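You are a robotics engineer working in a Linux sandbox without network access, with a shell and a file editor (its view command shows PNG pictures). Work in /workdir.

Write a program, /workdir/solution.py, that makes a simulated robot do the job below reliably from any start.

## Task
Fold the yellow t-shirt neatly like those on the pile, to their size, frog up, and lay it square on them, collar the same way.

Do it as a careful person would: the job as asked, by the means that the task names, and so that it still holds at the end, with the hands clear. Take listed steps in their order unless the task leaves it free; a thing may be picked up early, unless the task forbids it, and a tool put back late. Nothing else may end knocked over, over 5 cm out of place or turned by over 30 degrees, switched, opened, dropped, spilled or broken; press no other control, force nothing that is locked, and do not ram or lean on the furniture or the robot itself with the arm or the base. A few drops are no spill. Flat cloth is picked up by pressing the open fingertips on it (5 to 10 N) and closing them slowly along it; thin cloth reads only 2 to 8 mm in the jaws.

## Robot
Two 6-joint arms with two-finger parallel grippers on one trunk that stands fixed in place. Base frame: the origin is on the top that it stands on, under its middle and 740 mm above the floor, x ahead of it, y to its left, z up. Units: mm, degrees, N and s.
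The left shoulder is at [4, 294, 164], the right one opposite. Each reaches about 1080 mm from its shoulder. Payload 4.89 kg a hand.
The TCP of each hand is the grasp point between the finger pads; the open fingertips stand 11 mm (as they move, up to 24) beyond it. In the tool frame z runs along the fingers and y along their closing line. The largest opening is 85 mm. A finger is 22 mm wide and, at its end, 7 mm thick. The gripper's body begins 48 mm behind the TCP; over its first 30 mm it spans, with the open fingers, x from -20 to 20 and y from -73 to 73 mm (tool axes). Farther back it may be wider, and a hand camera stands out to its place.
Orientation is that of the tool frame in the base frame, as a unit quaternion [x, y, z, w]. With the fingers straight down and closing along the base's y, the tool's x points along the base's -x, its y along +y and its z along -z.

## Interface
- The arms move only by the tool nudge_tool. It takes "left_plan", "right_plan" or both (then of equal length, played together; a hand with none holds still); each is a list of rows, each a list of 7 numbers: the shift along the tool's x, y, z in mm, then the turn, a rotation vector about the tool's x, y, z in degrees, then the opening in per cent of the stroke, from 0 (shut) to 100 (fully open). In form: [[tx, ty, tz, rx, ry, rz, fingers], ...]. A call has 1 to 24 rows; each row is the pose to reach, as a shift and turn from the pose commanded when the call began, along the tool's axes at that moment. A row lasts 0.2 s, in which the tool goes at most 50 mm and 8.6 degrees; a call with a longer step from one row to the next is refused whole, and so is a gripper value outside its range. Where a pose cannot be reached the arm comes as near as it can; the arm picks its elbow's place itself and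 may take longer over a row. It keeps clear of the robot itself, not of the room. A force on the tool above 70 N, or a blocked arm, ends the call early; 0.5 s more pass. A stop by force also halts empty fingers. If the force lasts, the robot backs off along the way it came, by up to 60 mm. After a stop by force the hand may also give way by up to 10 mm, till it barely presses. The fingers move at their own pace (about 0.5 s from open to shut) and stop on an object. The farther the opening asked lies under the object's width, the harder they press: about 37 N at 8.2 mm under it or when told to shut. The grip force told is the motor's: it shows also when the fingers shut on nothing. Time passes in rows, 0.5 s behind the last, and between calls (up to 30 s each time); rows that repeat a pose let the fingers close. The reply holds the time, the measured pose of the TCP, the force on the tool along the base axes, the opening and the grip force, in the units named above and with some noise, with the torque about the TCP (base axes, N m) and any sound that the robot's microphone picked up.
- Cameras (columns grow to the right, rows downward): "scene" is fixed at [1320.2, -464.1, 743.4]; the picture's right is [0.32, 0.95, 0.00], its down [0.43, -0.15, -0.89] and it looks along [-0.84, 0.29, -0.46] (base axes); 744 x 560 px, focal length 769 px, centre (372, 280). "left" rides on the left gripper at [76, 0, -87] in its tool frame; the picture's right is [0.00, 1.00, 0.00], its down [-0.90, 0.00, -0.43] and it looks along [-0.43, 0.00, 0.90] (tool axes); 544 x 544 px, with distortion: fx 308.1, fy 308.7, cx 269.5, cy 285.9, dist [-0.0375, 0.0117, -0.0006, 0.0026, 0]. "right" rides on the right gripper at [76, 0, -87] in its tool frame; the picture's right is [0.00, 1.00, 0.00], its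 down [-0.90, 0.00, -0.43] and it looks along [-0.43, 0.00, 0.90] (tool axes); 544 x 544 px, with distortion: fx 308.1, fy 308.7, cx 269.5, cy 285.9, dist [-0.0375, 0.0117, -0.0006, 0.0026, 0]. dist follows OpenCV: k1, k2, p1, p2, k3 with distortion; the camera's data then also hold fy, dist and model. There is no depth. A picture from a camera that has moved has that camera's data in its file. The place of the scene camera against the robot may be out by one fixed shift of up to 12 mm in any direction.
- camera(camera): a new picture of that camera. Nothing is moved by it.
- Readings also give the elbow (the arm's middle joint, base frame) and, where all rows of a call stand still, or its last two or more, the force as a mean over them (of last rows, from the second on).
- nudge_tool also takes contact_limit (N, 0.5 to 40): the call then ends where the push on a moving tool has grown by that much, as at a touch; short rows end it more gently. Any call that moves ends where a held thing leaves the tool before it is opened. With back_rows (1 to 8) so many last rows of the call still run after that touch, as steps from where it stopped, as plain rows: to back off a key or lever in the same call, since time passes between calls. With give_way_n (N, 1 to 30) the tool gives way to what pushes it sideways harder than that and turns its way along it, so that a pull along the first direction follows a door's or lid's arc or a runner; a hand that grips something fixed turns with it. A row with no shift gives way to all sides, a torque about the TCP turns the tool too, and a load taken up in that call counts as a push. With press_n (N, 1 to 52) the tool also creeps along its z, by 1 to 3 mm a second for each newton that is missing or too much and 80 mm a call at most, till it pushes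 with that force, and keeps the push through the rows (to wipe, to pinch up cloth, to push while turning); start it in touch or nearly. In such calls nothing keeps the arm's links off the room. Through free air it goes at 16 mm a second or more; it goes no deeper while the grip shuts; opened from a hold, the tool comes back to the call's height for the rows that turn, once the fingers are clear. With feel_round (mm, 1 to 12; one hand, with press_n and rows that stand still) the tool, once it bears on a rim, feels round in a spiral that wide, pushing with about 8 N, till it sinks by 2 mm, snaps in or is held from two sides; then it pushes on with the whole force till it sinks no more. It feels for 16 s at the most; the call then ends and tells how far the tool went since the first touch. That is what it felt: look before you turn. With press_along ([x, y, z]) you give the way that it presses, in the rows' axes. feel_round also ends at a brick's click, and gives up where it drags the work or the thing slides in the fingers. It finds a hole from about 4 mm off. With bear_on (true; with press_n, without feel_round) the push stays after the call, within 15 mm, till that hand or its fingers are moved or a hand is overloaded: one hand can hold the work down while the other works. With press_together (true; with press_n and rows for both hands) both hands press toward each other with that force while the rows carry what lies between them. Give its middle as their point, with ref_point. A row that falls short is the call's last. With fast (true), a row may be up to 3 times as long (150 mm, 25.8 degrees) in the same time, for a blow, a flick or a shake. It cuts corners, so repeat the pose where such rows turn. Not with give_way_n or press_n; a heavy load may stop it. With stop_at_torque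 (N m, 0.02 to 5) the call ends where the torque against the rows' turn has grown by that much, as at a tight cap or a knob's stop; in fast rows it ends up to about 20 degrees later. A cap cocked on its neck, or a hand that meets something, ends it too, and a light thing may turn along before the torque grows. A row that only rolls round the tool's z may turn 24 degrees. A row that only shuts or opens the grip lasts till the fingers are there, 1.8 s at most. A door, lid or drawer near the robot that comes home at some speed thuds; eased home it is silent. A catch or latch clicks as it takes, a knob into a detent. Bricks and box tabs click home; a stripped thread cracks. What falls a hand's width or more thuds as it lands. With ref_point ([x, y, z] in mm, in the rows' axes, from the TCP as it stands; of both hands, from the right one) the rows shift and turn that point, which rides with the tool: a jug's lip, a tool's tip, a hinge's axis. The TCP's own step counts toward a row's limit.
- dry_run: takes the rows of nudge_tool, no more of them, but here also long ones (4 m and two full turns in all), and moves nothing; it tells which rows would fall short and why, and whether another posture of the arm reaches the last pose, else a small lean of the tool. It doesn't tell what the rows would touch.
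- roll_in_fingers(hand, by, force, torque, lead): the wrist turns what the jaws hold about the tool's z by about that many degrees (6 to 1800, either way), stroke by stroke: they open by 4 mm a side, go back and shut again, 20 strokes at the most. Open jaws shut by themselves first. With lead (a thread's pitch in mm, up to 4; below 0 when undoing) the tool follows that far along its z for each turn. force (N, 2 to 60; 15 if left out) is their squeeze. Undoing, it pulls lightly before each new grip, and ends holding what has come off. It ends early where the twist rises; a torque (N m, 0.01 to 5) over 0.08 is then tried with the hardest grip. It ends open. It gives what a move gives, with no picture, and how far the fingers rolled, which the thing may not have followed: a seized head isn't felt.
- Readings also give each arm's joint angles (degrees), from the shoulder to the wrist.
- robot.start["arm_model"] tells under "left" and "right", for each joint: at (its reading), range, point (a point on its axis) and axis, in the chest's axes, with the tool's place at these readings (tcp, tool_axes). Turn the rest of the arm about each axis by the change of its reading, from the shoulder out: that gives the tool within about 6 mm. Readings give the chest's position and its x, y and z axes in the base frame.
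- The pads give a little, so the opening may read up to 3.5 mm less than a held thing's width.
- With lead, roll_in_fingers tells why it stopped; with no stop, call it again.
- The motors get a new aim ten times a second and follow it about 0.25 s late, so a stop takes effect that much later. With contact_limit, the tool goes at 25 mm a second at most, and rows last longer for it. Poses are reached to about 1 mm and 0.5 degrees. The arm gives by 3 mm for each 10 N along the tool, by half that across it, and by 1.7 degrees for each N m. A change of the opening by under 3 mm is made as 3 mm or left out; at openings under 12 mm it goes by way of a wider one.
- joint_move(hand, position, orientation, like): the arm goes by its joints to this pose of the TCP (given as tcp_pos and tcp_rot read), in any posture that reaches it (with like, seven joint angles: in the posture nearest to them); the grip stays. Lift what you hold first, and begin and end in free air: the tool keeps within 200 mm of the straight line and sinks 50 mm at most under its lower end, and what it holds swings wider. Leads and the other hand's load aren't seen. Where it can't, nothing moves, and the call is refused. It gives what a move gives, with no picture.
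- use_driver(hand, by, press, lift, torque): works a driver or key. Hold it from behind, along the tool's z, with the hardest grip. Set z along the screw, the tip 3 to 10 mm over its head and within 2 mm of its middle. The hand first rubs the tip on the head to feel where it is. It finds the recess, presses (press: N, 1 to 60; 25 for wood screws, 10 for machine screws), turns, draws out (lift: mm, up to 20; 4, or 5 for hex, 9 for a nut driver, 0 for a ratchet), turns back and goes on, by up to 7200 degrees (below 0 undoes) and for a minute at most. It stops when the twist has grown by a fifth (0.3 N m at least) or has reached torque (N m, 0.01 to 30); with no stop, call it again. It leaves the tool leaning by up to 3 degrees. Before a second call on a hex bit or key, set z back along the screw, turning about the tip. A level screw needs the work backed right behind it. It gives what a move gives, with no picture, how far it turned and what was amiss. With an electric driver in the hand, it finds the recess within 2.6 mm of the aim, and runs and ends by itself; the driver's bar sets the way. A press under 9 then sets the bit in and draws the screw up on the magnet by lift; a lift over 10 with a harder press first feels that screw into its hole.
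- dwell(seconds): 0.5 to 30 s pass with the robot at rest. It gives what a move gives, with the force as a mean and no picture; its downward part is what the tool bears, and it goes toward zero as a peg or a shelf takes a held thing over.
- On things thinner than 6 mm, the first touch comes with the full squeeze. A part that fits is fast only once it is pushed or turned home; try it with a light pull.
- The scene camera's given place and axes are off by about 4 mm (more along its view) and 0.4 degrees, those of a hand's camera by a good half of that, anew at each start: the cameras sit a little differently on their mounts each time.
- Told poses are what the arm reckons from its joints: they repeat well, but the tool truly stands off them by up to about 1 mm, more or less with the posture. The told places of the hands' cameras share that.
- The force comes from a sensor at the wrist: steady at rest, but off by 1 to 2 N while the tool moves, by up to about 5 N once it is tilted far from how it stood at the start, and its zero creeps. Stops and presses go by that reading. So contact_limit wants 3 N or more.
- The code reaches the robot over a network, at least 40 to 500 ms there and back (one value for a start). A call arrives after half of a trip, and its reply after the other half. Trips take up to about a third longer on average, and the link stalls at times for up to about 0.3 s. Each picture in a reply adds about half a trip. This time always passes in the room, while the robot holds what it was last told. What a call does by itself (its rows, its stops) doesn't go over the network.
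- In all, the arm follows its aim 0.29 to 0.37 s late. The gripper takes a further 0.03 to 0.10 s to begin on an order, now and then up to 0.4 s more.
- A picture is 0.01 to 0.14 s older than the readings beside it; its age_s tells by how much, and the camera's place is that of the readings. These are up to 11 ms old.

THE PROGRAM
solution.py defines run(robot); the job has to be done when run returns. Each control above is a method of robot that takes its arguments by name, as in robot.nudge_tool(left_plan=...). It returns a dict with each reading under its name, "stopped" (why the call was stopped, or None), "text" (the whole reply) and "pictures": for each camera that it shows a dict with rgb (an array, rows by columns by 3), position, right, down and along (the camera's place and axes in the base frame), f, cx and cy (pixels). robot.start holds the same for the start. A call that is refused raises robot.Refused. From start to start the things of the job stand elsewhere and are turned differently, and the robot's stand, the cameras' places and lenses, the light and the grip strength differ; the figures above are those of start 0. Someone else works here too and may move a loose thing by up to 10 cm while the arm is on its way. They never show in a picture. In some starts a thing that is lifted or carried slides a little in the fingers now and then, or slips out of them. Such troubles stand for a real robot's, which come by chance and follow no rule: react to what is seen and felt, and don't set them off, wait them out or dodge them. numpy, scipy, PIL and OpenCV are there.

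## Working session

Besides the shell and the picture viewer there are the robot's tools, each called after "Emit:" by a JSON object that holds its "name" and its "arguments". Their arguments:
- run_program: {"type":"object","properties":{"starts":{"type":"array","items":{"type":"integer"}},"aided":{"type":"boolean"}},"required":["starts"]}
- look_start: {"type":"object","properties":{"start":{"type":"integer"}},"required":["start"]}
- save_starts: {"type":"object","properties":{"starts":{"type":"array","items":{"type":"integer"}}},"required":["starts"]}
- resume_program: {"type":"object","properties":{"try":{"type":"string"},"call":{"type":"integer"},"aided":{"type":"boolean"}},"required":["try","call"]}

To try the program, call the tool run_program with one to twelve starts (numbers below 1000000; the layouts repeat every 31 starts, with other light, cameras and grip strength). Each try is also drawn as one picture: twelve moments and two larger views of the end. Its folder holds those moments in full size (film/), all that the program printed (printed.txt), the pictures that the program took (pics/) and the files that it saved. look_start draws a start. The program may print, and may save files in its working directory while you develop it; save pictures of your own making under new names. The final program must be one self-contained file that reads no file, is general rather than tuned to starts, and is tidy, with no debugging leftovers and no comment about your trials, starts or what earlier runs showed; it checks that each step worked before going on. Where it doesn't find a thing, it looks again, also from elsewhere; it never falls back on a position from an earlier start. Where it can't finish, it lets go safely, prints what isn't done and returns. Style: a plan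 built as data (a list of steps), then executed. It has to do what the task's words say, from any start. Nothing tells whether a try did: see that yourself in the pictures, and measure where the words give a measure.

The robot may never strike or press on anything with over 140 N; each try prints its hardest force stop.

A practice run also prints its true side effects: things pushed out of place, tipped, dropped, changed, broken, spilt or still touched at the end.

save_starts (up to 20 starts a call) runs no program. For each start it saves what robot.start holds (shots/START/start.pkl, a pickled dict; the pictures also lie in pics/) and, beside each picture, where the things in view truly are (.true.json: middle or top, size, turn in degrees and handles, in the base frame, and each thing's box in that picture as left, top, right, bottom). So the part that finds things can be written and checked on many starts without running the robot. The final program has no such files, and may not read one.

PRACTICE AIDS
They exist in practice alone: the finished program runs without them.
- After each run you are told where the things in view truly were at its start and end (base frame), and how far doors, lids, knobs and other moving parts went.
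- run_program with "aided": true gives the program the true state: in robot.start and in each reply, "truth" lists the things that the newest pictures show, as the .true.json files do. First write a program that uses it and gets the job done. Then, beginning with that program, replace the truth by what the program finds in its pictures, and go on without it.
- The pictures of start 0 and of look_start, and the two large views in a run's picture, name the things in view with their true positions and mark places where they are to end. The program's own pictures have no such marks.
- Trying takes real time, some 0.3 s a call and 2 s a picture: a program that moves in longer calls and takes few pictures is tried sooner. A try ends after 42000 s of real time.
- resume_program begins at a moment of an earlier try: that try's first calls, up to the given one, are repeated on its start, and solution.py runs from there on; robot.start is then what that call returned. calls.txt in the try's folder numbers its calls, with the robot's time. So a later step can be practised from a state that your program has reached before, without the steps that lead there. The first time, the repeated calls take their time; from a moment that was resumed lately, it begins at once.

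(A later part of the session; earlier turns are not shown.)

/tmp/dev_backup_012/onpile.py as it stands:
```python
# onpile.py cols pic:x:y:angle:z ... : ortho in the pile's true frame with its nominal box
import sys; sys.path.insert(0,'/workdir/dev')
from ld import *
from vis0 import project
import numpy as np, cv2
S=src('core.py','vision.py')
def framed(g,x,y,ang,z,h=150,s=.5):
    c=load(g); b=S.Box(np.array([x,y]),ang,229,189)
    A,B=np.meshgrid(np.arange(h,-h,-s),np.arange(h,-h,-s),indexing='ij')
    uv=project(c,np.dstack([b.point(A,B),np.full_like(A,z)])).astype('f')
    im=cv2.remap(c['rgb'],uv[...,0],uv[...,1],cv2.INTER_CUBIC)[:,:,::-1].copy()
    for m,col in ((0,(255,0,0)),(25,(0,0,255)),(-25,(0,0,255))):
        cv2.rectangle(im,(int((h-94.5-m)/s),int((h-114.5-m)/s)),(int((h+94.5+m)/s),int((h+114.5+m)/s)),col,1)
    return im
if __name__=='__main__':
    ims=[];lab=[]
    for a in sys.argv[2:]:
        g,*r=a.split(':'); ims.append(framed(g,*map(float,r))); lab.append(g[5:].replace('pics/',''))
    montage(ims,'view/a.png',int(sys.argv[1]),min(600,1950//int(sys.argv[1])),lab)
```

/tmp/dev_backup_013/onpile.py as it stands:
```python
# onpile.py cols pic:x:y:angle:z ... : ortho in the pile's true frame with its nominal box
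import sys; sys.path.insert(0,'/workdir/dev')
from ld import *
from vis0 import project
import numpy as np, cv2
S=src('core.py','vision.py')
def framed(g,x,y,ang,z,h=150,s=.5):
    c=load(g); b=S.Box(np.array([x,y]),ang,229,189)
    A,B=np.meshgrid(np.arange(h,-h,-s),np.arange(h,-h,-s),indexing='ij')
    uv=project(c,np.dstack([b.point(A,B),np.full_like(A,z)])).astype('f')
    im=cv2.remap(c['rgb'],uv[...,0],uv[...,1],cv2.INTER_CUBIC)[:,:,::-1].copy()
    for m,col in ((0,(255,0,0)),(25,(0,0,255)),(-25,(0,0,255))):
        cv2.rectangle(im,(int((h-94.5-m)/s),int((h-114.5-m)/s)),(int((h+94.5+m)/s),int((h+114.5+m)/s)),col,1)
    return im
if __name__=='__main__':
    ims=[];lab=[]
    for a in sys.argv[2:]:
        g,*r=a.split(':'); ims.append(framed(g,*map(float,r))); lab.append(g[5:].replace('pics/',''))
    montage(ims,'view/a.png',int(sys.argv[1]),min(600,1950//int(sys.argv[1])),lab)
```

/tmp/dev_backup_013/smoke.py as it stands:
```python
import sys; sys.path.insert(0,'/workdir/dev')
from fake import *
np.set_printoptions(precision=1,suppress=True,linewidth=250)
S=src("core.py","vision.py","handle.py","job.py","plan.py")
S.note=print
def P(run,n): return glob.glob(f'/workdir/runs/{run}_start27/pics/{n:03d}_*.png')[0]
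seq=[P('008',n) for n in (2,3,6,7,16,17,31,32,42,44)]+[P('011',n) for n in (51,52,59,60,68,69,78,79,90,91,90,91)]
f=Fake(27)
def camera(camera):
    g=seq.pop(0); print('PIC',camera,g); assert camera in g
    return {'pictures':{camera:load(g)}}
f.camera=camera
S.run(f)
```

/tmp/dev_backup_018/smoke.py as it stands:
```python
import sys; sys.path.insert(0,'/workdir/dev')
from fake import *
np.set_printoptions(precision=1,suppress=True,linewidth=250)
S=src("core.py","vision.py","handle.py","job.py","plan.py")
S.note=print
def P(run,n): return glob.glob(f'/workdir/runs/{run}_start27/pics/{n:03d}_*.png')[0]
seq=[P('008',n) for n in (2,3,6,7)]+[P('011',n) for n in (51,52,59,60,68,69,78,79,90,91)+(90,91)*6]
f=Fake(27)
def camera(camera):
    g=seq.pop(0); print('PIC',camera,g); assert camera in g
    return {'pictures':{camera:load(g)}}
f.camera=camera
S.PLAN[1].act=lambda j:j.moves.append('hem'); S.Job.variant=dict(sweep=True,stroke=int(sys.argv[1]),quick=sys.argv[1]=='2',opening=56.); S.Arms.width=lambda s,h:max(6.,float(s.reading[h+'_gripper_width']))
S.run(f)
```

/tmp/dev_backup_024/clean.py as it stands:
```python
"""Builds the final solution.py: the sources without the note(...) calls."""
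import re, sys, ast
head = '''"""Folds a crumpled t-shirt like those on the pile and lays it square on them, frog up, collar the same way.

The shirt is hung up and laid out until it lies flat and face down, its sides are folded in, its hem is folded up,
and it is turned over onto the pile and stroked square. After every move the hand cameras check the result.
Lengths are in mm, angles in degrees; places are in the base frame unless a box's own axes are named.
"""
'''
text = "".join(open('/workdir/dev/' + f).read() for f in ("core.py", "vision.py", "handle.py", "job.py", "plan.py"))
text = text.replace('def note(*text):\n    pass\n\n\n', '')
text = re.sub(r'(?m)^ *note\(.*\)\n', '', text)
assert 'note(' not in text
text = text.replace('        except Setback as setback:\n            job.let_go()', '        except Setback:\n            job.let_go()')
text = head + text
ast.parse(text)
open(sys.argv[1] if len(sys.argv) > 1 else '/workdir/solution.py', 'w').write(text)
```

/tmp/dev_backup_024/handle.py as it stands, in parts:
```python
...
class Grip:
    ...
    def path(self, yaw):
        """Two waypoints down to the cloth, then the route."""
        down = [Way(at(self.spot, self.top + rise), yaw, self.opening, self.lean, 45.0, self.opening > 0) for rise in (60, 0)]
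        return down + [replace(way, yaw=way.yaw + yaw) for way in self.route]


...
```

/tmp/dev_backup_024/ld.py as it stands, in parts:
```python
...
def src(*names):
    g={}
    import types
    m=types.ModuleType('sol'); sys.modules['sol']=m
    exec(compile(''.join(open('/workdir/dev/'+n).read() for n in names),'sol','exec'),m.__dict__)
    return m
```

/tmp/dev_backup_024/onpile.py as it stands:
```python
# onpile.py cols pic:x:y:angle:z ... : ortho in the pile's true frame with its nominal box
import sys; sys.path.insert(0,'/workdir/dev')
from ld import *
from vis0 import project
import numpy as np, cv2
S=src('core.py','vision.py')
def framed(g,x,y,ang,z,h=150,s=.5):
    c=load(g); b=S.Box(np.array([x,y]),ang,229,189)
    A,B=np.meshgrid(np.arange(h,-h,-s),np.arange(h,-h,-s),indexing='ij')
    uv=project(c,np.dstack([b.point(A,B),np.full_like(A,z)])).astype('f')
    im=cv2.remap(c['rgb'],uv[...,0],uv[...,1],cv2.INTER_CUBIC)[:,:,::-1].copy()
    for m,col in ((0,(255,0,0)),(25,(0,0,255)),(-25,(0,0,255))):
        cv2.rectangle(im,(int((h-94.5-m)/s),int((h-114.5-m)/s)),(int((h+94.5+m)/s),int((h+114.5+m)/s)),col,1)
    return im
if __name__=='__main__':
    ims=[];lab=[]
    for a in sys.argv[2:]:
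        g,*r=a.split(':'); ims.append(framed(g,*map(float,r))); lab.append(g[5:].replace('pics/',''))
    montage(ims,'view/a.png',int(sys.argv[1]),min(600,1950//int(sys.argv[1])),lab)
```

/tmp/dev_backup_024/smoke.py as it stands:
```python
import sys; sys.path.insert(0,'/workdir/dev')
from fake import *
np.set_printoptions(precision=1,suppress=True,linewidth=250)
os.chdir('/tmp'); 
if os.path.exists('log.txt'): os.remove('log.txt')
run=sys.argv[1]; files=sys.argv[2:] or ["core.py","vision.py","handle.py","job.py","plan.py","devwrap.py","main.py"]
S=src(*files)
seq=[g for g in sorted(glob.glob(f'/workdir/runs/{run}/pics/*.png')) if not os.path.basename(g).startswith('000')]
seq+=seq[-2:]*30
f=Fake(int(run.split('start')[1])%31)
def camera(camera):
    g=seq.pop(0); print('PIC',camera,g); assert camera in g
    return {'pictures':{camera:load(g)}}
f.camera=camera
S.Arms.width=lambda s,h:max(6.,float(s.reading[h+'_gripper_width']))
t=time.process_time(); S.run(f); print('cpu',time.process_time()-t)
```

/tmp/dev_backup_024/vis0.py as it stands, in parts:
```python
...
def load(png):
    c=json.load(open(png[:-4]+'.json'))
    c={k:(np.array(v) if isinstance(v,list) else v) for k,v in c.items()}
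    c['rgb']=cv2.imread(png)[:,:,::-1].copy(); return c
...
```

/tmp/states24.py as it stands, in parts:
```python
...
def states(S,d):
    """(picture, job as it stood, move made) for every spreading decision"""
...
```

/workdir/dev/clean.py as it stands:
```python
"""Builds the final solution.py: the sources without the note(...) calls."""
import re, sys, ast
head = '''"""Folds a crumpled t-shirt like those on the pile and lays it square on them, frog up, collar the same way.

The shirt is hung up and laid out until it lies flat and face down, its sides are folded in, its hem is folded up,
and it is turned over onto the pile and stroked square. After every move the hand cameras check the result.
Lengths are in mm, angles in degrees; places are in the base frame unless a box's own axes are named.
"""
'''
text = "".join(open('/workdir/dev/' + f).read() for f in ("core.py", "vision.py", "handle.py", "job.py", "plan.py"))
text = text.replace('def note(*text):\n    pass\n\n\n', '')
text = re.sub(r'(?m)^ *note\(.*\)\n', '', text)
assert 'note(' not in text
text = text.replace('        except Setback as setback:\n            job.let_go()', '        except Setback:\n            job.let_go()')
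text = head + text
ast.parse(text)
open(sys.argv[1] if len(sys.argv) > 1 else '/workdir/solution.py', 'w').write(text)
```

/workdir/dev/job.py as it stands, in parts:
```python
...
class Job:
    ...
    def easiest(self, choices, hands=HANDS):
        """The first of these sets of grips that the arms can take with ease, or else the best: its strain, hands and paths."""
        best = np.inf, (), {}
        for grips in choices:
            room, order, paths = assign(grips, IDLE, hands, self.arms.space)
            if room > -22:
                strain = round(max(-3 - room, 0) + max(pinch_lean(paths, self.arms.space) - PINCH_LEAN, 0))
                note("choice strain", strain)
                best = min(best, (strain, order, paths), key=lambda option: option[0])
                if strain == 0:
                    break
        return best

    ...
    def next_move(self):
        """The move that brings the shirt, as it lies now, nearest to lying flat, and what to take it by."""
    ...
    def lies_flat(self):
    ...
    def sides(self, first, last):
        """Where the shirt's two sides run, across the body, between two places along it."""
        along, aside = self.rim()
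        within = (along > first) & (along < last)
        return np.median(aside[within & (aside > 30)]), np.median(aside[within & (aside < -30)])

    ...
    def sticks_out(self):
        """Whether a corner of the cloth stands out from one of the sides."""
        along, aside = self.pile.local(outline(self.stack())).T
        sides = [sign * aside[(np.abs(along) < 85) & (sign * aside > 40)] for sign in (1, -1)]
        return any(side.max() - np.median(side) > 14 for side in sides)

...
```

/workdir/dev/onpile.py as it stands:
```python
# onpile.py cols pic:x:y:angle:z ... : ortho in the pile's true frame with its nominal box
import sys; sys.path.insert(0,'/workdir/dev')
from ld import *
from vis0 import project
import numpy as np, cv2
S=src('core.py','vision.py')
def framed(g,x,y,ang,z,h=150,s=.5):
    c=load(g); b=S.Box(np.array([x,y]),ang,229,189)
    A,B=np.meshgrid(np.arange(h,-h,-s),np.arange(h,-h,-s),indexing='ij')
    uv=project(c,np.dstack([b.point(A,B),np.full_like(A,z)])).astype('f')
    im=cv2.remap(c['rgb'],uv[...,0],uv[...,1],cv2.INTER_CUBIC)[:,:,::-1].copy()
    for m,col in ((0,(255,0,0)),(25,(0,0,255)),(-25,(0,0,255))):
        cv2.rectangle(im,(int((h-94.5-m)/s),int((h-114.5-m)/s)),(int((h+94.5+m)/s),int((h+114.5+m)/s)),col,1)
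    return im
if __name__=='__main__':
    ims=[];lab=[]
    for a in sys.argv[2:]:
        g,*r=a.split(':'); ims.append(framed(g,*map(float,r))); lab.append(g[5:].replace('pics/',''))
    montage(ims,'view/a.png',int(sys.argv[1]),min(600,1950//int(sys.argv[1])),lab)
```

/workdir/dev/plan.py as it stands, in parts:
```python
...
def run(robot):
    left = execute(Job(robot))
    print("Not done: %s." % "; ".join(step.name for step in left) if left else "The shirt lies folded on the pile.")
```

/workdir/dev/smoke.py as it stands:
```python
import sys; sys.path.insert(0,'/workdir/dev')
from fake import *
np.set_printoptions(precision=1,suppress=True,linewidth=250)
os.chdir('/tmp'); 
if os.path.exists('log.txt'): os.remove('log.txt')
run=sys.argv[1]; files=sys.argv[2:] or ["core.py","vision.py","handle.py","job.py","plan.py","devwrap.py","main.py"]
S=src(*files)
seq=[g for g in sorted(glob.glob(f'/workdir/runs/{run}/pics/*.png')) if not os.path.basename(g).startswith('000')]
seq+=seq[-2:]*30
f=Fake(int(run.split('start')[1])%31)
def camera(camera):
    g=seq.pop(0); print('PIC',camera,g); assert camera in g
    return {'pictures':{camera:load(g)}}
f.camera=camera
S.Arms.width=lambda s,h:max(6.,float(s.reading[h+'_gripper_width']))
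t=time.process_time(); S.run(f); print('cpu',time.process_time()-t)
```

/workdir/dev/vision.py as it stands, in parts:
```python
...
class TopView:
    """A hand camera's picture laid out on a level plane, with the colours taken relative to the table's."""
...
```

```bash
cd /workdir && tail -7 /tmp/t2.txt | sed 's/ | one.*| half/ | half/; s/| uncurl.*//; s/choice strain/s/g' | cut -c1-200; grep -c SETBACK /tmp/t1.txt /tmp/t2.txt
for r in 024_start220 024_start217 024_start221; do echo == $r; python3 dev/smoke.py $r core.py vision.py handle.py job.py plan.py devwrap.py main_plain.py 2>&1 | grep -v '^PIC' | tail -2; grep -E "^(FAILED|SUCCESS|hem sides|offsets|stroke|setback|PULL)" /tmp/log.txt | cut -c1-170 | uniq | head -14; done
cat > /tmp/gates.py <<'EOF'
import sys; sys.path[:0]=['/tmp','/workdir/dev']
from states24 import *
S=src('core.py','vision.py','handle.py','job.py')
for d in sorted(glob.glob('runs/024_*')):
    r=[]
    for g,j,name in states(S,d):
        if name=='fold' and j.moves:
            f=j.lies_flat(); r.append((os.path.basename(g)[:3],bool(f),round(np.ptp(j.sides(-195,-150))),None if f else j.next_move()[0]))
    g=sorted(glob.glob(d+'/pics/*_%s.png'%j.far))[-1]; j.top_view=S.TopView(load(g),58)
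    print(d[14:],r,'sticks',j.sticks_out())
EOF
python3 /tmp/gates.py
```

```text
23 [294. 189. 184.] 643 t=216 | half r12 | pile r18 
24 [ 254 -268    8] 700 t=223 | half r12 | pile r0 ROOM -0 {} {'left': array([ 387., -183.,  122.,  -82.]), 'right': array([ 407., -313.,  122.,   98.])} 
25 [398. 250. 175.] 643 t=212 | half r17 | pile r17 
27 [417. 209. 167.] 700 t=215 | half r9 | pile r17 
28 [435. 227. 163.] 700 t=226 | half r15 | pile r17 
29 [ 281. -239.   -3.] 700 t=219 | half r8 | pile r-1 ROOM -2 {} {'left': array([ 430., -181.,  122.,  -93.]), 'right': array([ 422., -312.,  122.,   87.])} 
30 [ 278 -316   21] 700 t=240 | half r10 | pile r-14 s 11 r-14 s 11 r-3 ROOM -5 {} {'left': array([ 388., -203.,  122.,  -69.]), 'right': array([ 434., -326.,  122.,  111.])} 
/tmp/t1.txt:0
/tmp/t2.txt:0
== 024_start220
The shirt lies folded on the pile.
cpu 16.596110634
hem sides (np.float64(93.53443617164457), np.float64(-73.47103918717173)) -6.175067258567772
offsets [-6.  8.  4.]
SUCCESS 135.8
== 024_start217
The shirt lies folded on the pile.
cpu 21.517850581
hem sides (np.float64(80.66215447487785), np.float64(-99.40601851170024)) 2.6690103981572193
offsets [-21.  -4.  -9.]
stroke [[[32.0, 51.0], [61.0, 56.0]], [[36.0, -59.0], [61.0, -54.0]]] 11
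offsets [-15.  -2.  -9.]
stroke [[[37.0, 53.0], [61.0, 56.0]], [[43.0, -57.0], [61.0, -54.0]]] 11
offsets [-12.  -1.  -9.]
SUCCESS 180.09999999999997
== 024_start221
The shirt lies folded on the pile.
cpu 26.818751557
hem sides (np.float64(91.61134378736563), np.float64(-86.35195325586815)) -13.275863469366833
offsets [-14.  -7.  -3.]
stroke [[[43.0, 48.0], [60.0, 58.0]], [[39.0, -62.0], [60.0, -53.0]]] 11
offsets [-14.  -7.  -3.]
stroke [[[43.0, 48.0], [60.0, 58.0]], [[39.0, -62.0], [60.0, -53.0]]] 11
offsets [-14.  -7.  -3.]
stroke [[[43.0, 48.0], [60.0, 58.0]], [[39.0, -62.0], [60.0, -53.0]]] 11
offsets [-14.  -7.  -3.]
SUCCESS 184.09999999999994
217 [('063', True, 300, None)] sticks False
218 [('196', True, 305, None)] sticks False
219 [('113', True, 304, None)] sticks False
220 [('046', True, 308, None)] sticks False
221 [('062', True, 295, None)] sticks False
222 [('063', True, 299, None), ('192', True, 307, None)] sticks False
223 [('188', True, 290, None)] sticks False
224 [('060', False, 284, 'hem'), ('169', True, 310, None), ('266', True, 296, None)] sticks False
225 [('045', False, 282, 'hem'), ('151', False, 284, 'hem'), ('302', True, 298, None)] sticks False
226 [('077', True, 303, None), ('204', True, 310, None)] sticks False
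227 [('159', True, 304, None)] sticks False
243 [('149', True, 292, None)] sticks True
```

```bash
cd /workdir && python3 dev/clean.py && cp solution.py dev/final_025.py && rm -rf /tmp/dev_backup_025 && cp -r dev /tmp/dev_backup_025 && python3 dev/smoke.py 024_start220 final_025.py | tail -2; python3 dev/smoke.py 024_start217 final_025.py | tail -2; grep -n -E "open\(|note|log|truth|import " solution.py | cut -c1-140; grep -n "#" solution.py | grep -v -- "----" | cut -c1-170; sed -n '/^# -* the job/,/^class Job/p' solution.py; sed -n '/^# -* the plan/,$p' solution.py; awk 'length>135{print FNR": "length}' solution.py
```

```text
The shirt lies folded on the pile.
cpu 16.404420736
The shirt lies folded on the pile.
cpu 21.135946482
7:import itertools
8:import re
9:from dataclasses import dataclass, replace
10:from typing import Callable
12:import cv2
13:import numpy as np
14:from scipy import ndimage, optimize
15:from scipy.spatial.transform import Rotation
472:        shade = np.log(cv2.GaussianBlur(self.colour, (0, 0), 1.0) + 0.02)
602:        shade = np.log(view.pixels(strip)[0][..., :2].mean(axis=(0, 2)))
642:    shade = cv2.GaussianBlur(np.log(view.pixels(places)[0][..., :2].mean(-1)), (0, 0), 1.5)
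21:TIP = 24.0            # shut fingertips beyond the TCP
23:FINGER = 7.0          # a fingertip's thickness
24:OPENING = 32.0        # a pinch starts from this opening
25:RUB = 2.0             # fingers that move a little as they shut do not stick to the table
26:WALL = 550.0          # the hands stay over their own table, and so do the elbows where a wall stands
27:LOW = 310.0           # what stands on a table ahead may be this high
29:LEAST_ROOM = -15.0    # the arm model errs on the safe side by about this much
31:CLOTH_ROWS, FREE_ROWS = 12, 21       # rows in one call, with the hands on the cloth and clear of it
163:    level: bool = False       # for a pinch: keep both fingertips at one height, and lean little
294:        # a tight start does not count as long as it gets no tighter
391:# half the outline of the spread shirt, up from the hem and out from the middle
693:PINCH_LEAN = 20.0         # a hand that leans farther gathers the cloth badly
694:UNROLL_LEAN = 34.0        # a hand that leans farther over the pile drags the shirt along
695:RELEASE_LEAN = 58.0       # the hand leans this far to lay a turned-over edge down flat
825:PACKET_LENGTH = 231.0  # a shirt that measures this on the table comes to the pile's length when it is turned over
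826:STATION = 60.0         # the laid shirt is measured and drawn this far ahead of its middle and behind it
827:DRAG_LAG = 6.0         # a fingertip slides this far before the shirt follows it
1409:LAST_START, TIME_LIMIT = 700.0, 1000.0      # seconds
# ---------------------------------------------------------------- the job

PACKET_LENGTH = 231.0  # a shirt that measures this on the table comes to the pile's length when it is turned over
STATION = 60.0         # the laid shirt is measured and drawn this far ahead of its middle and behind it
DRAG_LAG = 6.0         # a fingertip slides this far before the shirt follows it
IDLE = {hand: Way(np.array([400.0, 420 * SIDE[hand], 260.0]), 0.0, STROKE, slack=30) for hand in HANDS}


def eye_over(xy, height, tilt=12.0):
    """The hand's pose that puts its camera over a place."""
    return Way(at(xy, height) - tool_axes(0.0, (tilt, 0.0))[0] @ [76, 0, -87 - TIP], 0.0, STROKE, (tilt, 0.0), slack=15)


class Job:
# ---------------------------------------------------------------- the plan

@dataclass
class Step:
    """Something to do, how to see that it is done, how often to try, and whether the shirt still lies fit for another try.

    A step that is only done at need is left out when the last look shows it done already."""
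    name: str
    act: Callable
    done: Callable
    tries: int = 1
    fit_to_retry: Callable = lambda job: True
    at_need: bool = False


PLAN = [
    Step("find the pile", Job.survey, Job.knows_pile, 2),
    Step("spread the shirt face down", Job.spread, Job.lies_flat, 30, lambda job: job.misses < 7),
    Step("fold in the first side", Job.fold_first_side, Job.first_side_folded, 3, Job.in_place),
    Step("fold in the second side", Job.fold_second_side, Job.both_sides_folded, 3, Job.in_place),
    Step("fold the hem up to the shoulders", Job.fold_half, Job.halved, 3, Job.in_place),
    Step("turn the shirt over onto the pile", Job.lay_on_pile, Job.on_pile, 3, lambda job: not job.laid and job.halved()),
    Step("smooth and square it on the pile", Job.smooth, Job.lies_neat, 5, Job.worth_stroking, at_need=True),
]
START_OVER_AT = 1
LAST_START, TIME_LIMIT = 700.0, 1000.0      # seconds


def carry_out(job, step):
    """Tries a step until a fresh look shows it done."""
    if step.at_need and step.done(job):
        return True
    for _ in range(step.tries):
        try:
            step.act(job)
            job.look()
        except Setback:
            job.let_go()
            job.look()
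        if step.done(job):
            return True
        if job.arms.time() > TIME_LIMIT or not step.fit_to_retry(job):
            break
    return False


def execute(job):
    """Goes through the plan, and spreads the shirt anew if a fold turns out badly; returns the steps that are not done."""
    index = 0
    try:
        while index < len(PLAN):
            if carry_out(job, PLAN[index]):
                index += 1
            elif index > START_OVER_AT and job.arms.time() < LAST_START:
                index = START_OVER_AT
            else:
                break
    except Setback as setback:
        print("Stopped: %s." % setback)
        job.let_go()
    return PLAN[index:]


def run(robot):
    left = execute(Job(robot))
    print("Not done: %s." % "; ".join(step.name for step in left) if left else "The shirt lies folded on the pile.")
682: 136
950: 136
1085: 137
1357: 139
```

Emit:
{"name": "run_program", "arguments": {"starts": [228,229,230,231,232,233,234,235,236,237,238,239], "aided": false}}

```text
start 228: the program ran to its end; ended at 509 s after 195 calls; force stops 0; side effects: none; picture: runs/025_start228/film.png
truly, at the start (base frame, mm): yellow t-shirt middle [311.0, -60.0, 26.0], its own corners (two of the hem, then the upper outer ends) [[294.0, -52.0, 1.0], [326.0, -111.0, 1.0], [347.0, -148.0, 5.0], [247.0, 16.0, 1.0]], the middle of its top edge [308.0, -175.0, 1.0], 24% lying open; empty portion cup middle [534.0, -584.0, 15.0], turned 90.0 degrees; empty portion cup middle [590.0, -610.0, 15.0], turned 90.0 degrees; empty portion cup middle [450.0, -616.0, 15.0], turned 90.0 degrees; empty baking case middle [580.0, -720.0, 15.0], turned 90.0 degrees; empty baking case middle [488.0, -706.0, 15.0], turned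 90.0 degrees; empty baking case middle [396.0, -732.0, 15.0], turned 90.0 degrees; sprinkle dish middle [320.0, -620.0, 23.0], turned 90.0 degrees; folded yellow t-shirt middle [403.0, 326.0, 31.0], turned 106.0 degrees; folded yellow t-shirt middle [401.0, 329.0, 10.0], turned 104.0 degrees
truly, at the end (base frame, mm): yellow t-shirt middle [407.0, 328.0, 56.0], its own corners (two of the hem, then the upper outer ends) [[342.0, 275.0, 50.0], [332.0, 312.0, 54.0], [397.0, 273.0, 62.0], [389.0, 304.0, 46.0]], the middle of its top edge [303.0, 309.0, 44.0], 24% lying open; folded yellow t-shirt middle [403.0, 326.0, 31.0], turned 106.0 degrees; folded yellow t-shirt middle [401.0, 329.0, 10.0], turned 104.0 degrees
The shirt lies folded on the pile.

start 229: the program ran to its end; ended at 356 s after 136 calls; force stops 0; side effects: none; picture: runs/025_start229/film.png
truly, at the start (base frame, mm): yellow t-shirt middle [249.0, 74.0, 26.0], its own corners (two of the hem, then the upper outer ends) [[263.0, 62.0, 1.0], [252.0, 128.0, 1.0], [245.0, 169.0, 5.0], [283.0, -18.0, 1.0]], the middle of its top edge [291.0, 182.0, 1.0], 24% lying open; lid middle [590.0, 645.0, 66.0], turned -90.0 degrees; folded yellow t-shirt middle [313.0, -224.0, 31.0], turned -66.0 degrees; sprinkle dish middle [280.0, 620.0, 23.0], turned -90.0 degrees; teaspoon middle [566.0, 793.0, 7.0], turned -4.0 degrees; side plate middle [370.0, 760.0, 10.0], turned -90.0 degrees; folded yellow t-shirt middle [315.0, -233.0, 10.0], turned -69.0 degrees
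truly, at the end (base frame, mm): yellow t-shirt middle [316.0, -226.0, 56.0], its own corners (two of the hem, then the upper outer ends) [[367.0, -178.0, 58.0], [401.0, -227.0, 54.0], [348.0, -183.0, 69.0], [332.0, -208.0, 54.0]], the middle of its top edge [406.0, -187.0, 52.0], 24% lying open; folded yellow t-shirt middle [313.0, -224.0, 31.0], turned -66.0 degrees; folded yellow t-shirt middle [315.0, -233.0, 10.0], turned -69.0 degrees
The shirt lies folded on the pile.

start 230: the program ran to its end; ended at 202 s after 87 calls; force stops 0; side effects: none; picture: runs/025_start230/film.png
truly, at the start (base frame, mm): yellow t-shirt middle [368.0, -141.0, 26.0], its own corners (two of the hem, then the upper outer ends) [[354.0, -128.0, 1.0], [363.0, -195.0, 1.0], [369.0, -236.0, 5.0], [336.0, -48.0, 1.0]], the middle of its top edge [323.0, -247.0, 1.0], 24% lying open; empty portion cup middle [534.0, -584.0, 15.0], turned 90.0 degrees; empty portion cup middle [590.0, -610.0, 15.0], turned 90.0 degrees; empty portion cup middle [450.0, -616.0, 15.0], turned 90.0 degrees; empty baking case middle [580.0, -720.0, 15.0], turned 90.0 degrees; empty baking case middle [488.0, -706.0, 15.0], turned 90.0 degrees; folded yellow t-shirt middle [428.0, 215.0, 31.0], turned 122.0 degrees; folded yellow t-shirt middle [425.0, 226.0, 10.0], turned 119.0 degrees; sprinkle dish middle [320.0, -620.0, 23.0], turned 90.0 degrees; empty baking case middle [396.0, -732.0, 15.0], turned 90.0 degrees
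truly, at the end (base frame, mm): yellow t-shirt middle [432.0, 219.0, 56.0], its own corners (two of the hem, then the upper outer ends) [[372.0, 145.0, 52.0], [372.0, 217.0, 57.0], [436.0, 224.0, 57.0], [415.0, 216.0, 47.0]], the middle of its top edge [330.0, 173.0, 51.0], 26% lying open; folded yellow t-shirt middle [428.0, 215.0, 31.0], turned 122.0 degrees; folded yellow t-shirt middle [425.0, 226.0, 10.0], turned 119.0 degrees
The shirt lies folded on the pile.

start 231: the program ran to its end; ended at 317 s after 125 calls; force stops 0; side effects: none; picture: runs/025_start231/film.png
truly, at the start (base frame, mm): yellow t-shirt middle [295.0, -72.0, 26.0], its own corners (two of the hem, then the upper outer ends) [[281.0, -59.0, 1.0], [289.0, -125.0, 1.0], [295.0, -167.0, 5.0], [264.0, 22.0, 1.0]], the middle of its top edge [249.0, -178.0, 1.0], 24% lying open; folded yellow t-shirt middle [403.0, 187.0, 31.0], turned 84.0 degrees; empty portion cup middle [590.0, -610.0, 15.0], turned 90.0 degrees; empty portion cup middle [534.0, -584.0, 15.0], turned 90.0 degrees; folded yellow t-shirt middle [405.0, 201.0, 10.0], turned 81.0 degrees; empty portion cup middle [450.0, -616.0, 15.0], turned 90.0 degrees; empty baking case middle [580.0, -720.0, 15.0], turned 90.0 degrees; empty baking case middle [488.0, -706.0, 15.0], turned 90.0 degrees; empty baking case middle [396.0, -732.0, 15.0], turned 90.0 degrees; sprinkle dish middle [320.0, -620.0, 23.0], turned 90.0 degrees
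truly, at the end (base frame, mm): yellow t-shirt middle [409.0, 185.0, 55.0], its own corners (two of the hem, then the upper outer ends) [[352.0, 159.0, 60.0], [327.0, 197.0, 61.0], [383.0, 129.0, 62.0], [374.0, 228.0, 51.0]], the middle of its top edge [305.0, 190.0, 45.0], 25% lying open; folded yellow t-shirt middle [403.0, 187.0, 31.0], turned 84.0 degrees; folded yellow t-shirt middle [405.0, 201.0, 10.0], turned 81.0 degrees
The shirt lies folded on the pile.

start 232: the program ran to its end; ended at 461 s after 190 calls; force stops 0; side effects: none; picture: runs/025_start232/film.png
truly, at the start (base frame, mm): yellow t-shirt middle [246.0, 119.0, 26.0], its own corners (two of the hem, then the upper outer ends) [[264.0, 113.0, 1.0], [228.0, 170.0, 1.0], [205.0, 205.0, 5.0], [314.0, 47.0, 1.0]], the middle of its top edge [243.0, 234.0, 1.0], 24% lying open; lid middle [590.0, 645.0, 66.0], turned -90.0 degrees; folded yellow t-shirt middle [285.0, -206.0, 31.0], turned -63.0 degrees; sprinkle dish middle [280.0, 620.0, 23.0], turned -90.0 degrees; folded yellow t-shirt middle [287.0, -218.0, 10.0], turned -65.0 degrees; take-home box middle [590.0, 645.0, 34.0], turned -90.0 degrees; empty portion cup middle [150.0, 616.0, 15.0], turned -90.0 degrees; side plate middle [370.0, 760.0, 10.0], turned -90.0 degrees
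truly, at the end (base frame, mm): yellow t-shirt middle [284.0, -203.0, 57.0], its own corners (two of the hem, then the upper outer ends) [[338.0, -155.0, 55.0], [372.0, -222.0, 51.0], [314.0, -237.0, 50.0], [302.0, -146.0, 52.0]], the middle of its top edge [373.0, -179.0, 47.0], 25% lying open; folded yellow t-shirt middle [292.0, -199.0, 31.0], turned -66.0 degrees; folded yellow t-shirt middle [294.0, -210.0, 10.0], turned -68.0 degrees
The shirt lies folded on the pile.

start 233: the program ran to its end; ended at 722 s after 307 calls; force stops 0; side effects: none; picture: runs/025_start233/film.png
truly, at the start (base frame, mm): yellow t-shirt middle [223.0, 47.0, 26.0], its own corners (two of the hem, then the upper outer ends) [[240.0, 37.0, 1.0], [216.0, 100.0, 1.0], [201.0, 139.0, 5.0], [275.0, -37.0, 1.0]], the middle of its top edge [244.0, 160.0, 1.0], 24% lying open; lid middle [590.0, 645.0, 66.0], turned -90.0 degrees; take-home box middle [590.0, 645.0, 34.0], turned -90.0 degrees; sprinkle dish middle [280.0, 620.0, 23.0], turned -90.0 degrees; folded yellow t-shirt middle [216.0, -214.0, 31.0], turned -113.0 degrees; folded yellow t-shirt middle [210.0, -216.0, 10.0], turned -115.0 degrees
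truly, at the end (base frame, mm): yellow t-shirt middle [385.0, 19.0, 13.0], its own corners (two of the hem, then the upper outer ends) [[301.0, 46.0, 21.0], [357.0, -56.0, 13.0], [323.0, -31.0, 23.0], [383.0, 30.0, 18.0]], the middle of its top edge [254.0, 3.0, 2.0], 30% lying open; folded yellow t-shirt middle [216.0, -214.0, 31.0], turned -113.0 degrees; folded yellow t-shirt middle [210.0, -216.0, 10.0], turned -115.0 degrees
Not done: fold the hem up to the shoulders; turn the shirt over onto the pile; smooth and square it on the pile.

start 234: the program ran to its end; ended at 212 s after 86 calls; force stops 0; side effects: none; picture: runs/025_start234/film.png
truly, at the start (base frame, mm): yellow t-shirt middle [226.0, 77.0, 26.0], its own corners (two of the hem, then the upper outer ends) [[245.0, 77.0, 1.0], [191.0, 118.0, 1.0], [158.0, 143.0, 5.0], [315.0, 34.0, 1.0]], the middle of its top edge [182.0, 183.0, 1.0], 24% lying open; lid middle [590.0, 645.0, 66.0], turned -90.0 degrees; take-home box middle [590.0, 645.0, 34.0], turned -90.0 degrees; sprinkle dish middle [280.0, 620.0, 23.0], turned -90.0 degrees; side plate middle [370.0, 760.0, 10.0], turned -90.0 degrees; teaspoon middle [566.0, 793.0, 7.0], turned -4.0 degrees; empty baking case middle [204.0, 732.0, 15.0], turned -90.0 degrees; empty portion cup middle [150.0, 616.0, 15.0], turned -90.0 degrees; folded yellow t-shirt middle [271.0, -212.0, 31.0], turned -77.0 degrees; folded yellow t-shirt middle [273.0, -214.0, 10.0], turned -79.0 degrees
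truly, at the end (base frame, mm): yellow t-shirt middle [257.0, -223.0, 54.0], its own corners (two of the hem, then the upper outer ends) [[338.0, -168.0, 50.0], [363.0, -218.0, 53.0], [305.0, -241.0, 50.0], [274.0, -253.0, 51.0]], the middle of its top edge [359.0, -197.0, 55.0], 27% lying open; folded yellow t-shirt middle [271.0, -212.0, 31.0], turned -77.0 degrees; folded yellow t-shirt middle [273.0, -214.0, 10.0], turned -79.0 degrees
The shirt lies folded on the pile.

start 235: the program ran to its end; ended at 202 s after 88 calls; force stops 0; side effects: none; picture: runs/025_start235/film.png
truly, at the start (base frame, mm): yellow t-shirt middle [405.0, -147.0, 26.0], its own corners (two of the hem, then the upper outer ends) [[389.0, -136.0, 1.0], [408.0, -200.0, 1.0], [421.0, -240.0, 5.0], [359.0, -59.0, 1.0]], the middle of its top edge [377.0, -258.0, 1.0], 24% lying open; empty portion cup middle [534.0, -584.0, 15.0], turned 90.0 degrees; empty portion cup middle [590.0, -610.0, 15.0], turned 90.0 degrees; empty portion cup middle [450.0, -616.0, 15.0], turned 90.0 degrees; folded yellow t-shirt middle [415.0, 320.0, 31.0], turned 103.0 degrees; folded yellow t-shirt middle [413.0, 322.0, 10.0], turned 101.0 degrees; sprinkle dish middle [320.0, -620.0, 23.0], turned 90.0 degrees
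truly, at the end (base frame, mm): yellow t-shirt middle [421.0, 325.0, 60.0], its own corners (two of the hem, then the upper outer ends) [[352.0, 264.0, 58.0], [354.0, 323.0, 57.0], [416.0, 398.0, 53.0], [425.0, 319.0, 61.0]], the middle of its top edge [316.0, 305.0, 43.0], 24% lying open; folded yellow t-shirt middle [415.0, 320.0, 31.0], turned 103.0 degrees; folded yellow t-shirt middle [413.0, 322.0, 10.0], turned 101.0 degrees
The shirt lies folded on the pile.

start 236: the program ran to its end; ended at 187 s after 78 calls; force stops 0; side effects: none; picture: runs/025_start236/film.png
truly, at the start (base frame, mm): yellow t-shirt middle [416.0, -54.0, 26.0], its own corners (two of the hem, then the upper outer ends) [[397.0, -50.0, 1.0], [439.0, -102.0, 1.0], [465.0, -135.0, 5.0], [340.0, 10.0, 1.0]], the middle of its top edge [432.0, -168.0, 1.0], 24% lying open; empty portion cup middle [534.0, -584.0, 15.0], turned 90.0 degrees; empty portion cup middle [450.0, -616.0, 15.0], turned 90.0 degrees; sprinkle dish middle [320.0, -620.0, 23.0], turned 90.0 degrees; empty portion cup middle [590.0, -610.0, 15.0], turned 90.0 degrees; folded yellow t-shirt middle [380.0, 233.0, 31.0], turned 70.0 degrees; folded yellow t-shirt middle [385.0, 237.0, 10.0], turned 67.0 degrees; empty baking case middle [488.0, -706.0, 15.0], turned 90.0 degrees; empty baking case middle [396.0, -732.0, 15.0], turned 90.0 degrees
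truly, at the end (base frame, mm): yellow t-shirt middle [386.0, 227.0, 56.0], its own corners (two of the hem, then the upper outer ends) [[317.0, 246.0, 56.0], [322.0, 266.0, 50.0], [411.0, 233.0, 48.0], [347.0, 186.0, 51.0]], the middle of its top edge [286.0, 267.0, 43.0], 24% lying open; folded yellow t-shirt middle [381.0, 234.0, 31.0], turned 72.0 degrees; folded yellow t-shirt middle [386.0, 240.0, 10.0], turned 69.0 degrees
The shirt lies folded on the pile.

start 237: the program ran to its end; ended at 544 s after 227 calls; force stops 0; side effects: none; picture: runs/025_start237/film.png
truly, at the start (base frame, mm): yellow t-shirt middle [231.0, -95.0, 26.0], its own corners (two of the hem, then the upper outer ends) [[216.0, -84.0, 1.0], [233.0, -149.0, 1.0], [245.0, -190.0, 5.0], [187.0, -7.0, 1.0]], the middle of its top edge [201.0, -206.0, 1.0], 24% lying open; empty portion cup middle [490.0, -610.0, 15.0], turned 90.0 degrees; empty portion cup middle [434.0, -584.0, 15.0], turned 90.0 degrees; empty baking case middle [480.0, -720.0, 15.0], turned 90.0 degrees; empty portion cup middle [350.0, -616.0, 15.0], turned 90.0 degrees; empty baking case middle [388.0, -706.0, 15.0], turned 90.0 degrees
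truly, at the end (base frame, mm): yellow t-shirt middle [274.0, 257.0, 55.0], its own corners (two of the hem, then the upper outer ends) [[208.0, 198.0, 53.0], [187.0, 262.0, 49.0], [254.0, 236.0, 51.0], [247.0, 286.0, 51.0]], the middle of its top edge [171.0, 235.0, 44.0], 26% lying open; folded yellow t-shirt middle [265.0, 256.0, 31.0], turned 107.0 degrees; folded yellow t-shirt middle [263.0, 260.0, 10.0], turned 105.0 degrees
The shirt lies folded on the pile.

start 238: the program ran to its end; ended at 233 s after 98 calls; force stops 0; side effects: none; picture: runs/025_start238/film.png
truly, at the start (base frame, mm): yellow t-shirt middle [293.0, 128.0, 26.0], its own corners (two of the hem, then the upper outer ends) [[310.0, 120.0, 1.0], [283.0, 181.0, 1.0], [265.0, 219.0, 5.0], [351.0, 47.0, 1.0]], the middle of its top edge [306.0, 243.0, 1.0], 24% lying open; lid middle [590.0, 645.0, 66.0], turned -90.0 degrees; take-home box middle [590.0, 645.0, 34.0], turned -90.0 degrees; sprinkle dish middle [280.0, 620.0, 23.0], turned -90.0 degrees; side plate middle [370.0, 760.0, 10.0], turned -90.0 degrees; teaspoon middle [566.0, 793.0, 7.0], turned -4.0 degrees; empty portion cup middle [150.0, 616.0, 15.0], turned -90.0 degrees
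truly, at the end (base frame, mm): yellow t-shirt middle [294.0, -328.0, 56.0], its own corners (two of the hem, then the upper outer ends) [[355.0, -336.0, 51.0], [330.0, -388.0, 50.0], [289.0, -385.0, 55.0], [330.0, -380.0, 59.0]], the middle of its top edge [382.0, -396.0, 43.0], 27% lying open; folded yellow t-shirt middle [294.0, -326.0, 31.0], turned -122.0 degrees; folded yellow t-shirt middle [287.0, -328.0, 10.0], turned -125.0 degrees
The shirt lies folded on the pile.

start 239: the program ran to its end; ended at 701 s after 266 calls; force stops 0; side effects: none; picture: runs/025_start239/film.png
truly, at the start (base frame, mm): yellow t-shirt middle [245.0, 144.0, 26.0], its own corners (two of the hem, then the upper outer ends) [[264.0, 139.0, 1.0], [223.0, 192.0, 1.0], [197.0, 226.0, 5.0], [320.0, 79.0, 1.0]], the middle of its top edge [231.0, 258.0, 1.0], 24% lying open; lid middle [590.0, 645.0, 66.0], turned -90.0 degrees; sprinkle dish middle [280.0, 620.0, 23.0], turned -90.0 degrees; take-home box middle [590.0, 645.0, 34.0], turned -90.0 degrees
truly, at the end (base frame, mm): yellow t-shirt middle [328.0, -308.0, 58.0], its own corners (two of the hem, then the upper outer ends) [[383.0, -338.0, 59.0], [361.0, -344.0, 50.0], [334.0, -364.0, 51.0], [395.0, -282.0, 55.0]], the middle of its top edge [413.0, -381.0, 45.0], 26% lying open; folded yellow t-shirt middle [327.0, -313.0, 31.0], turned -122.0 degrees; folded yellow t-shirt middle [319.0, -315.0, 10.0], turned -125.0 degrees
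Not done: smooth and square it on the pile.
```

```bash
cd /workdir; ls; ls runs | tail -30; cat /tmp/ends24.py; wc -l dev/*.py solution.py
```

```text
dev
mk.sh
montage.py
pics
runs
shots
solution.py
start0
view
023_start193
023_start202
023_start203
023_start206
023_start212
023_start216
024_start217
024_start218
024_start219
024_start220
024_start221
024_start222
024_start223
024_start224
024_start225
024_start226
024_start227
024_start243
025_start228
025_start229
025_start230
025_start231
025_start232
025_start233
025_start234
025_start235
025_start236
025_start237
025_start238
025_start239
import glob,numpy as np,subprocess,sys
E={243:((349,185),(248,141,46),(330,169,113)),217:((321,303),(220,248,43),(299,287,125)),218:((167,-189),(268,-190,43),(160,-185,-87)),
219:((326,-336),(420,-352,57),(317,-333,-109)),220:((353,290),(247,325,49),(342,301,70)),221:((331,285),(233,337,43),(309,293,72)),
222:((392,271),(291,295,47),(372,277,85)),223:((297,325),(196,293,45),(280,315,112)),224:((226,202),(124,248,43),(207,213,61)),
225:((401,326),(299,307,43),(374,317,108)),226:((475,184),(366,198,60),(462,187,90)),227:((439,330),(341,296,44),(424,325,109))}
args=[]
for s,(m,n,p) in E.items():
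    a=np.radians(p[2]+90); R=np.array([[np.cos(a),np.sin(a)],[-np.sin(a),np.cos(a)]])
    print(s,'middle',((np.array(m)-p[:2])@R.T).round(),'neck',((np.array(n[:2])-p[:2])@R.T).round(),n[2])
    far='left' if p[1]>0 else 'right'
    g=sorted(glob.glob(f'runs/024_start{s}/pics/*_{far}.png'))[-1]
    args.append(f'{g}:{p[0]}:{p[1]}:{p[2]+90}:52')
subprocess.run(['python3','dev/onpile.py','4']+args)
    21 dev/body.py
    13 dev/brief.py
    17 dev/clean.py
    18 dev/collar.py
   376 dev/core.py
    12 dev/crop.py
    26 dev/devwrap.py
    25 dev/dry.py
    35 dev/dry2.py
    34 dev/dry3.py
    24 dev/dry4.py
    20 dev/dry5.py
    15 dev/e1.py
    32 dev/e2.py
    42 dev/e3.py
    28 dev/e4.py
    49 dev/e5.py
    14 dev/e6.py
    10 dev/e7.py
    21 dev/ends.py
    36 dev/fake.py
  1449 dev/final_025.py
    34 dev/gate.py
    26 dev/grips.py
   133 dev/handle.py
   585 dev/job.py
   275 dev/job8.py
     1 dev/keys.py
    19 dev/kin.py
    26 dev/laid.py
     9 dev/ld.py
    65 dev/lib0.py
    11 dev/main.py
    11 dev/main_plain.py
    21 dev/main_redo.py
    25 dev/masks.py
    15 dev/neck.py
    25 dev/neck2.py
    18 dev/nudge.py
    19 dev/onpile.py
    25 dev/packets.py
    25 dev/pk.py
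    70 dev/plan.py
    33 dev/r1.py
    29 dev/r2.py
     7 dev/r3.py
    33 dev/rx.py
    44 dev/seq.py
    21 dev/show.py
    21 dev/side26.py
    16 dev/smoke.py
    29 dev/states.py
    20 dev/steps.py
    82 dev/t.py
    32 dev/tr.py
    15 dev/vis0.py
   305 dev/vision.py
    12 dev/why.py
    39 dev/wrinkle.py
     9 dev/zoom.py
  1449 solution.py
  5951 total
```

```bash
cd /workdir; cat > /tmp/ends25.py <<'EOF'
import glob,numpy as np,subprocess,sys
E={228:((407,328),(303,309,44),(403,326,106)),229:((316,-226),(406,-187,52),(313,-224,-66)),230:((432,219),(330,173,51),(428,215,122)),
231:((409,185),(305,190,45),(403,187,84)),232:((284,-203),(373,-179,47),(292,-199,-66)),233:((385,19),(0,0,0),(216,-214,-113)),234:((257,-223),(359,-197,55),(271,-212,-77)),
235:((421,325),(316,305,43),(415,320,103)),236:((386,227),(286,267,43),(381,234,72)),237:((274,257),(171,235,44),(265,256,107)),238:((294,-328),(382,-396,43),(294,-326,-122)),239:((328,-308),(413,-381,45),(327,-313,-122))}
args=[]
for s,(m,n,p) in E.items():
    a=np.radians(p[2]+90); R=np.array([[np.cos(a),np.sin(a)],[-np.sin(a),np.cos(a)]])
    print(s,'middle',((np.array(m)-p[:2])@R.T).round(),'neck',((np.array(n[:2])-p[:2])@R.T).round(),n[2])
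    far='left' if p[1]>0 else 'right'
    g=sorted(glob.glob(f'runs/025_start{s}/pics/*_{far}.png'))[-1]
    args.append(f'{g}:{p[0]}:{p[1]}:{p[2]+90}:52')
subprocess.run(['python3','dev/onpile.py','4']+args)
EOF
python3 /tmp/ends25.py; cat dev/onpile.py; cat dev/plan.py
```

```text
228 middle [-4. -1.] neck [101. -11.] 44
229 middle [ 2. -3.] neck [100.  -4.] 52
230 middle [-6. -1.] neck [105. -16.] 51
231 middle [-6.  1.] neck [98.  7.] 45
232 middle [-9. -0.] neck [ 82. -15.] 47
233 middle [ 65. 281.] neck [-282.  113.] 0
234 middle [-16.  -8.] neck [89. -5.] 55
235 middle [-7. -4.] neck [100.  -8.] 43
236 middle [-7.  5.] neck [101.  -2.] 43
237 middle [-9.  2.] neck [96. -7.] 44
238 middle [ 1. -2.] neck [112. -13.] 43
239 middle [-2.  5.] neck [109. -12.] 45
# onpile.py cols pic:x:y:angle:z ... : ortho in the pile's true frame with its nominal box
import sys; sys.path.insert(0,'/workdir/dev')
from ld import *
from vis0 import project
import numpy as np, cv2
S=src('core.py','vision.py')
def framed(g,x,y,ang,z,h=150,s=.5):
    c=load(g); b=S.Box(np.array([x,y]),ang,229,189)
    A,B=np.meshgrid(np.arange(h,-h,-s),np.arange(h,-h,-s),indexing='ij')
    uv=project(c,np.dstack([b.point(A,B),np.full_like(A,z)])).astype('f')
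    im=cv2.remap(c['rgb'],uv[...,0],uv[...,1],cv2.INTER_CUBIC)[:,:,::-1].copy()
    for m,col in ((0,(255,0,0)),(25,(0,0,255)),(-25,(0,0,255))):
        cv2.rectangle(im,(int((h-94.5-m)/s),int((h-114.5-m)/s)),(int((h+94.5+m)/s),int((h+114.5+m)/s)),col,1)
    return im
if __name__=='__main__':
    ims=[];lab=[]
    for a in sys.argv[2:]:
        g,*r=a.split(':'); ims.append(framed(g,*map(float,r))); lab.append(g[5:].replace('pics/',''))
    montage(ims,'view/a.png',int(sys.argv[1]),min(600,1950//int(sys.argv[1])),lab)


# ---------------------------------------------------------------- the plan

@dataclass
class Step:
    """Something to do, how to see that it is done, how often to try, and whether the shirt still lies fit for another try.

    A step that is only done at need is left out when the last look shows it done already."""
    name: str
    act: Callable
    done: Callable
    tries: int = 1
    fit_to_retry: Callable = lambda job: True
    at_need: bool = False


PLAN = [
    Step("find the pile", Job.survey, Job.knows_pile, 2),
    Step("spread the shirt face down", Job.spread, Job.lies_flat, 30, lambda job: job.misses < 7),
    Step("fold in the first side", Job.fold_first_side, Job.first_side_folded, 3, Job.in_place),
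    Step("fold in the second side", Job.fold_second_side, Job.both_sides_folded, 3, Job.in_place),
    Step("fold the hem up to the shoulders", Job.fold_half, Job.halved, 3, Job.in_place),
    Step("turn the shirt over onto the pile", Job.lay_on_pile, Job.on_pile, 3, lambda job: not job.laid and job.halved()),
    Step("smooth and square it on the pile", Job.smooth, Job.lies_neat, 5, Job.worth_stroking, at_need=True),
]
START_OVER_AT = 1
LAST_START, TIME_LIMIT = 700.0, 1000.0      # seconds


def carry_out(job, step):
    """Tries a step until a fresh look shows it done."""
    if step.at_need and step.done(job):
        return True
    for _ in range(step.tries):
        note("STEP", step.name)
        try:
            step.act(job)
            job.look()
        except Setback as setback:
            note("setback", setback)
            job.let_go()
            job.look()
        if step.done(job):
            return True
        if job.arms.time() > TIME_LIMIT or not step.fit_to_retry(job):
            break
    return False


def execute(job):
    """Goes through the plan, and spreads the shirt anew if a fold turns out badly; returns the steps that are not done."""
    index = 0
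    try:
        while index < len(PLAN):
            if carry_out(job, PLAN[index]):
                index += 1
            elif index > START_OVER_AT and job.arms.time() < LAST_START:
                index = START_OVER_AT
            else:
                break
    except Setback as setback:
        print("Stopped: %s." % setback)
        job.let_go()
    return PLAN[index:]


def run(robot):
    left = execute(Job(robot))
    print("Not done: %s." % "; ".join(step.name for step in left) if left else "The shirt lies folded on the pile.")
```

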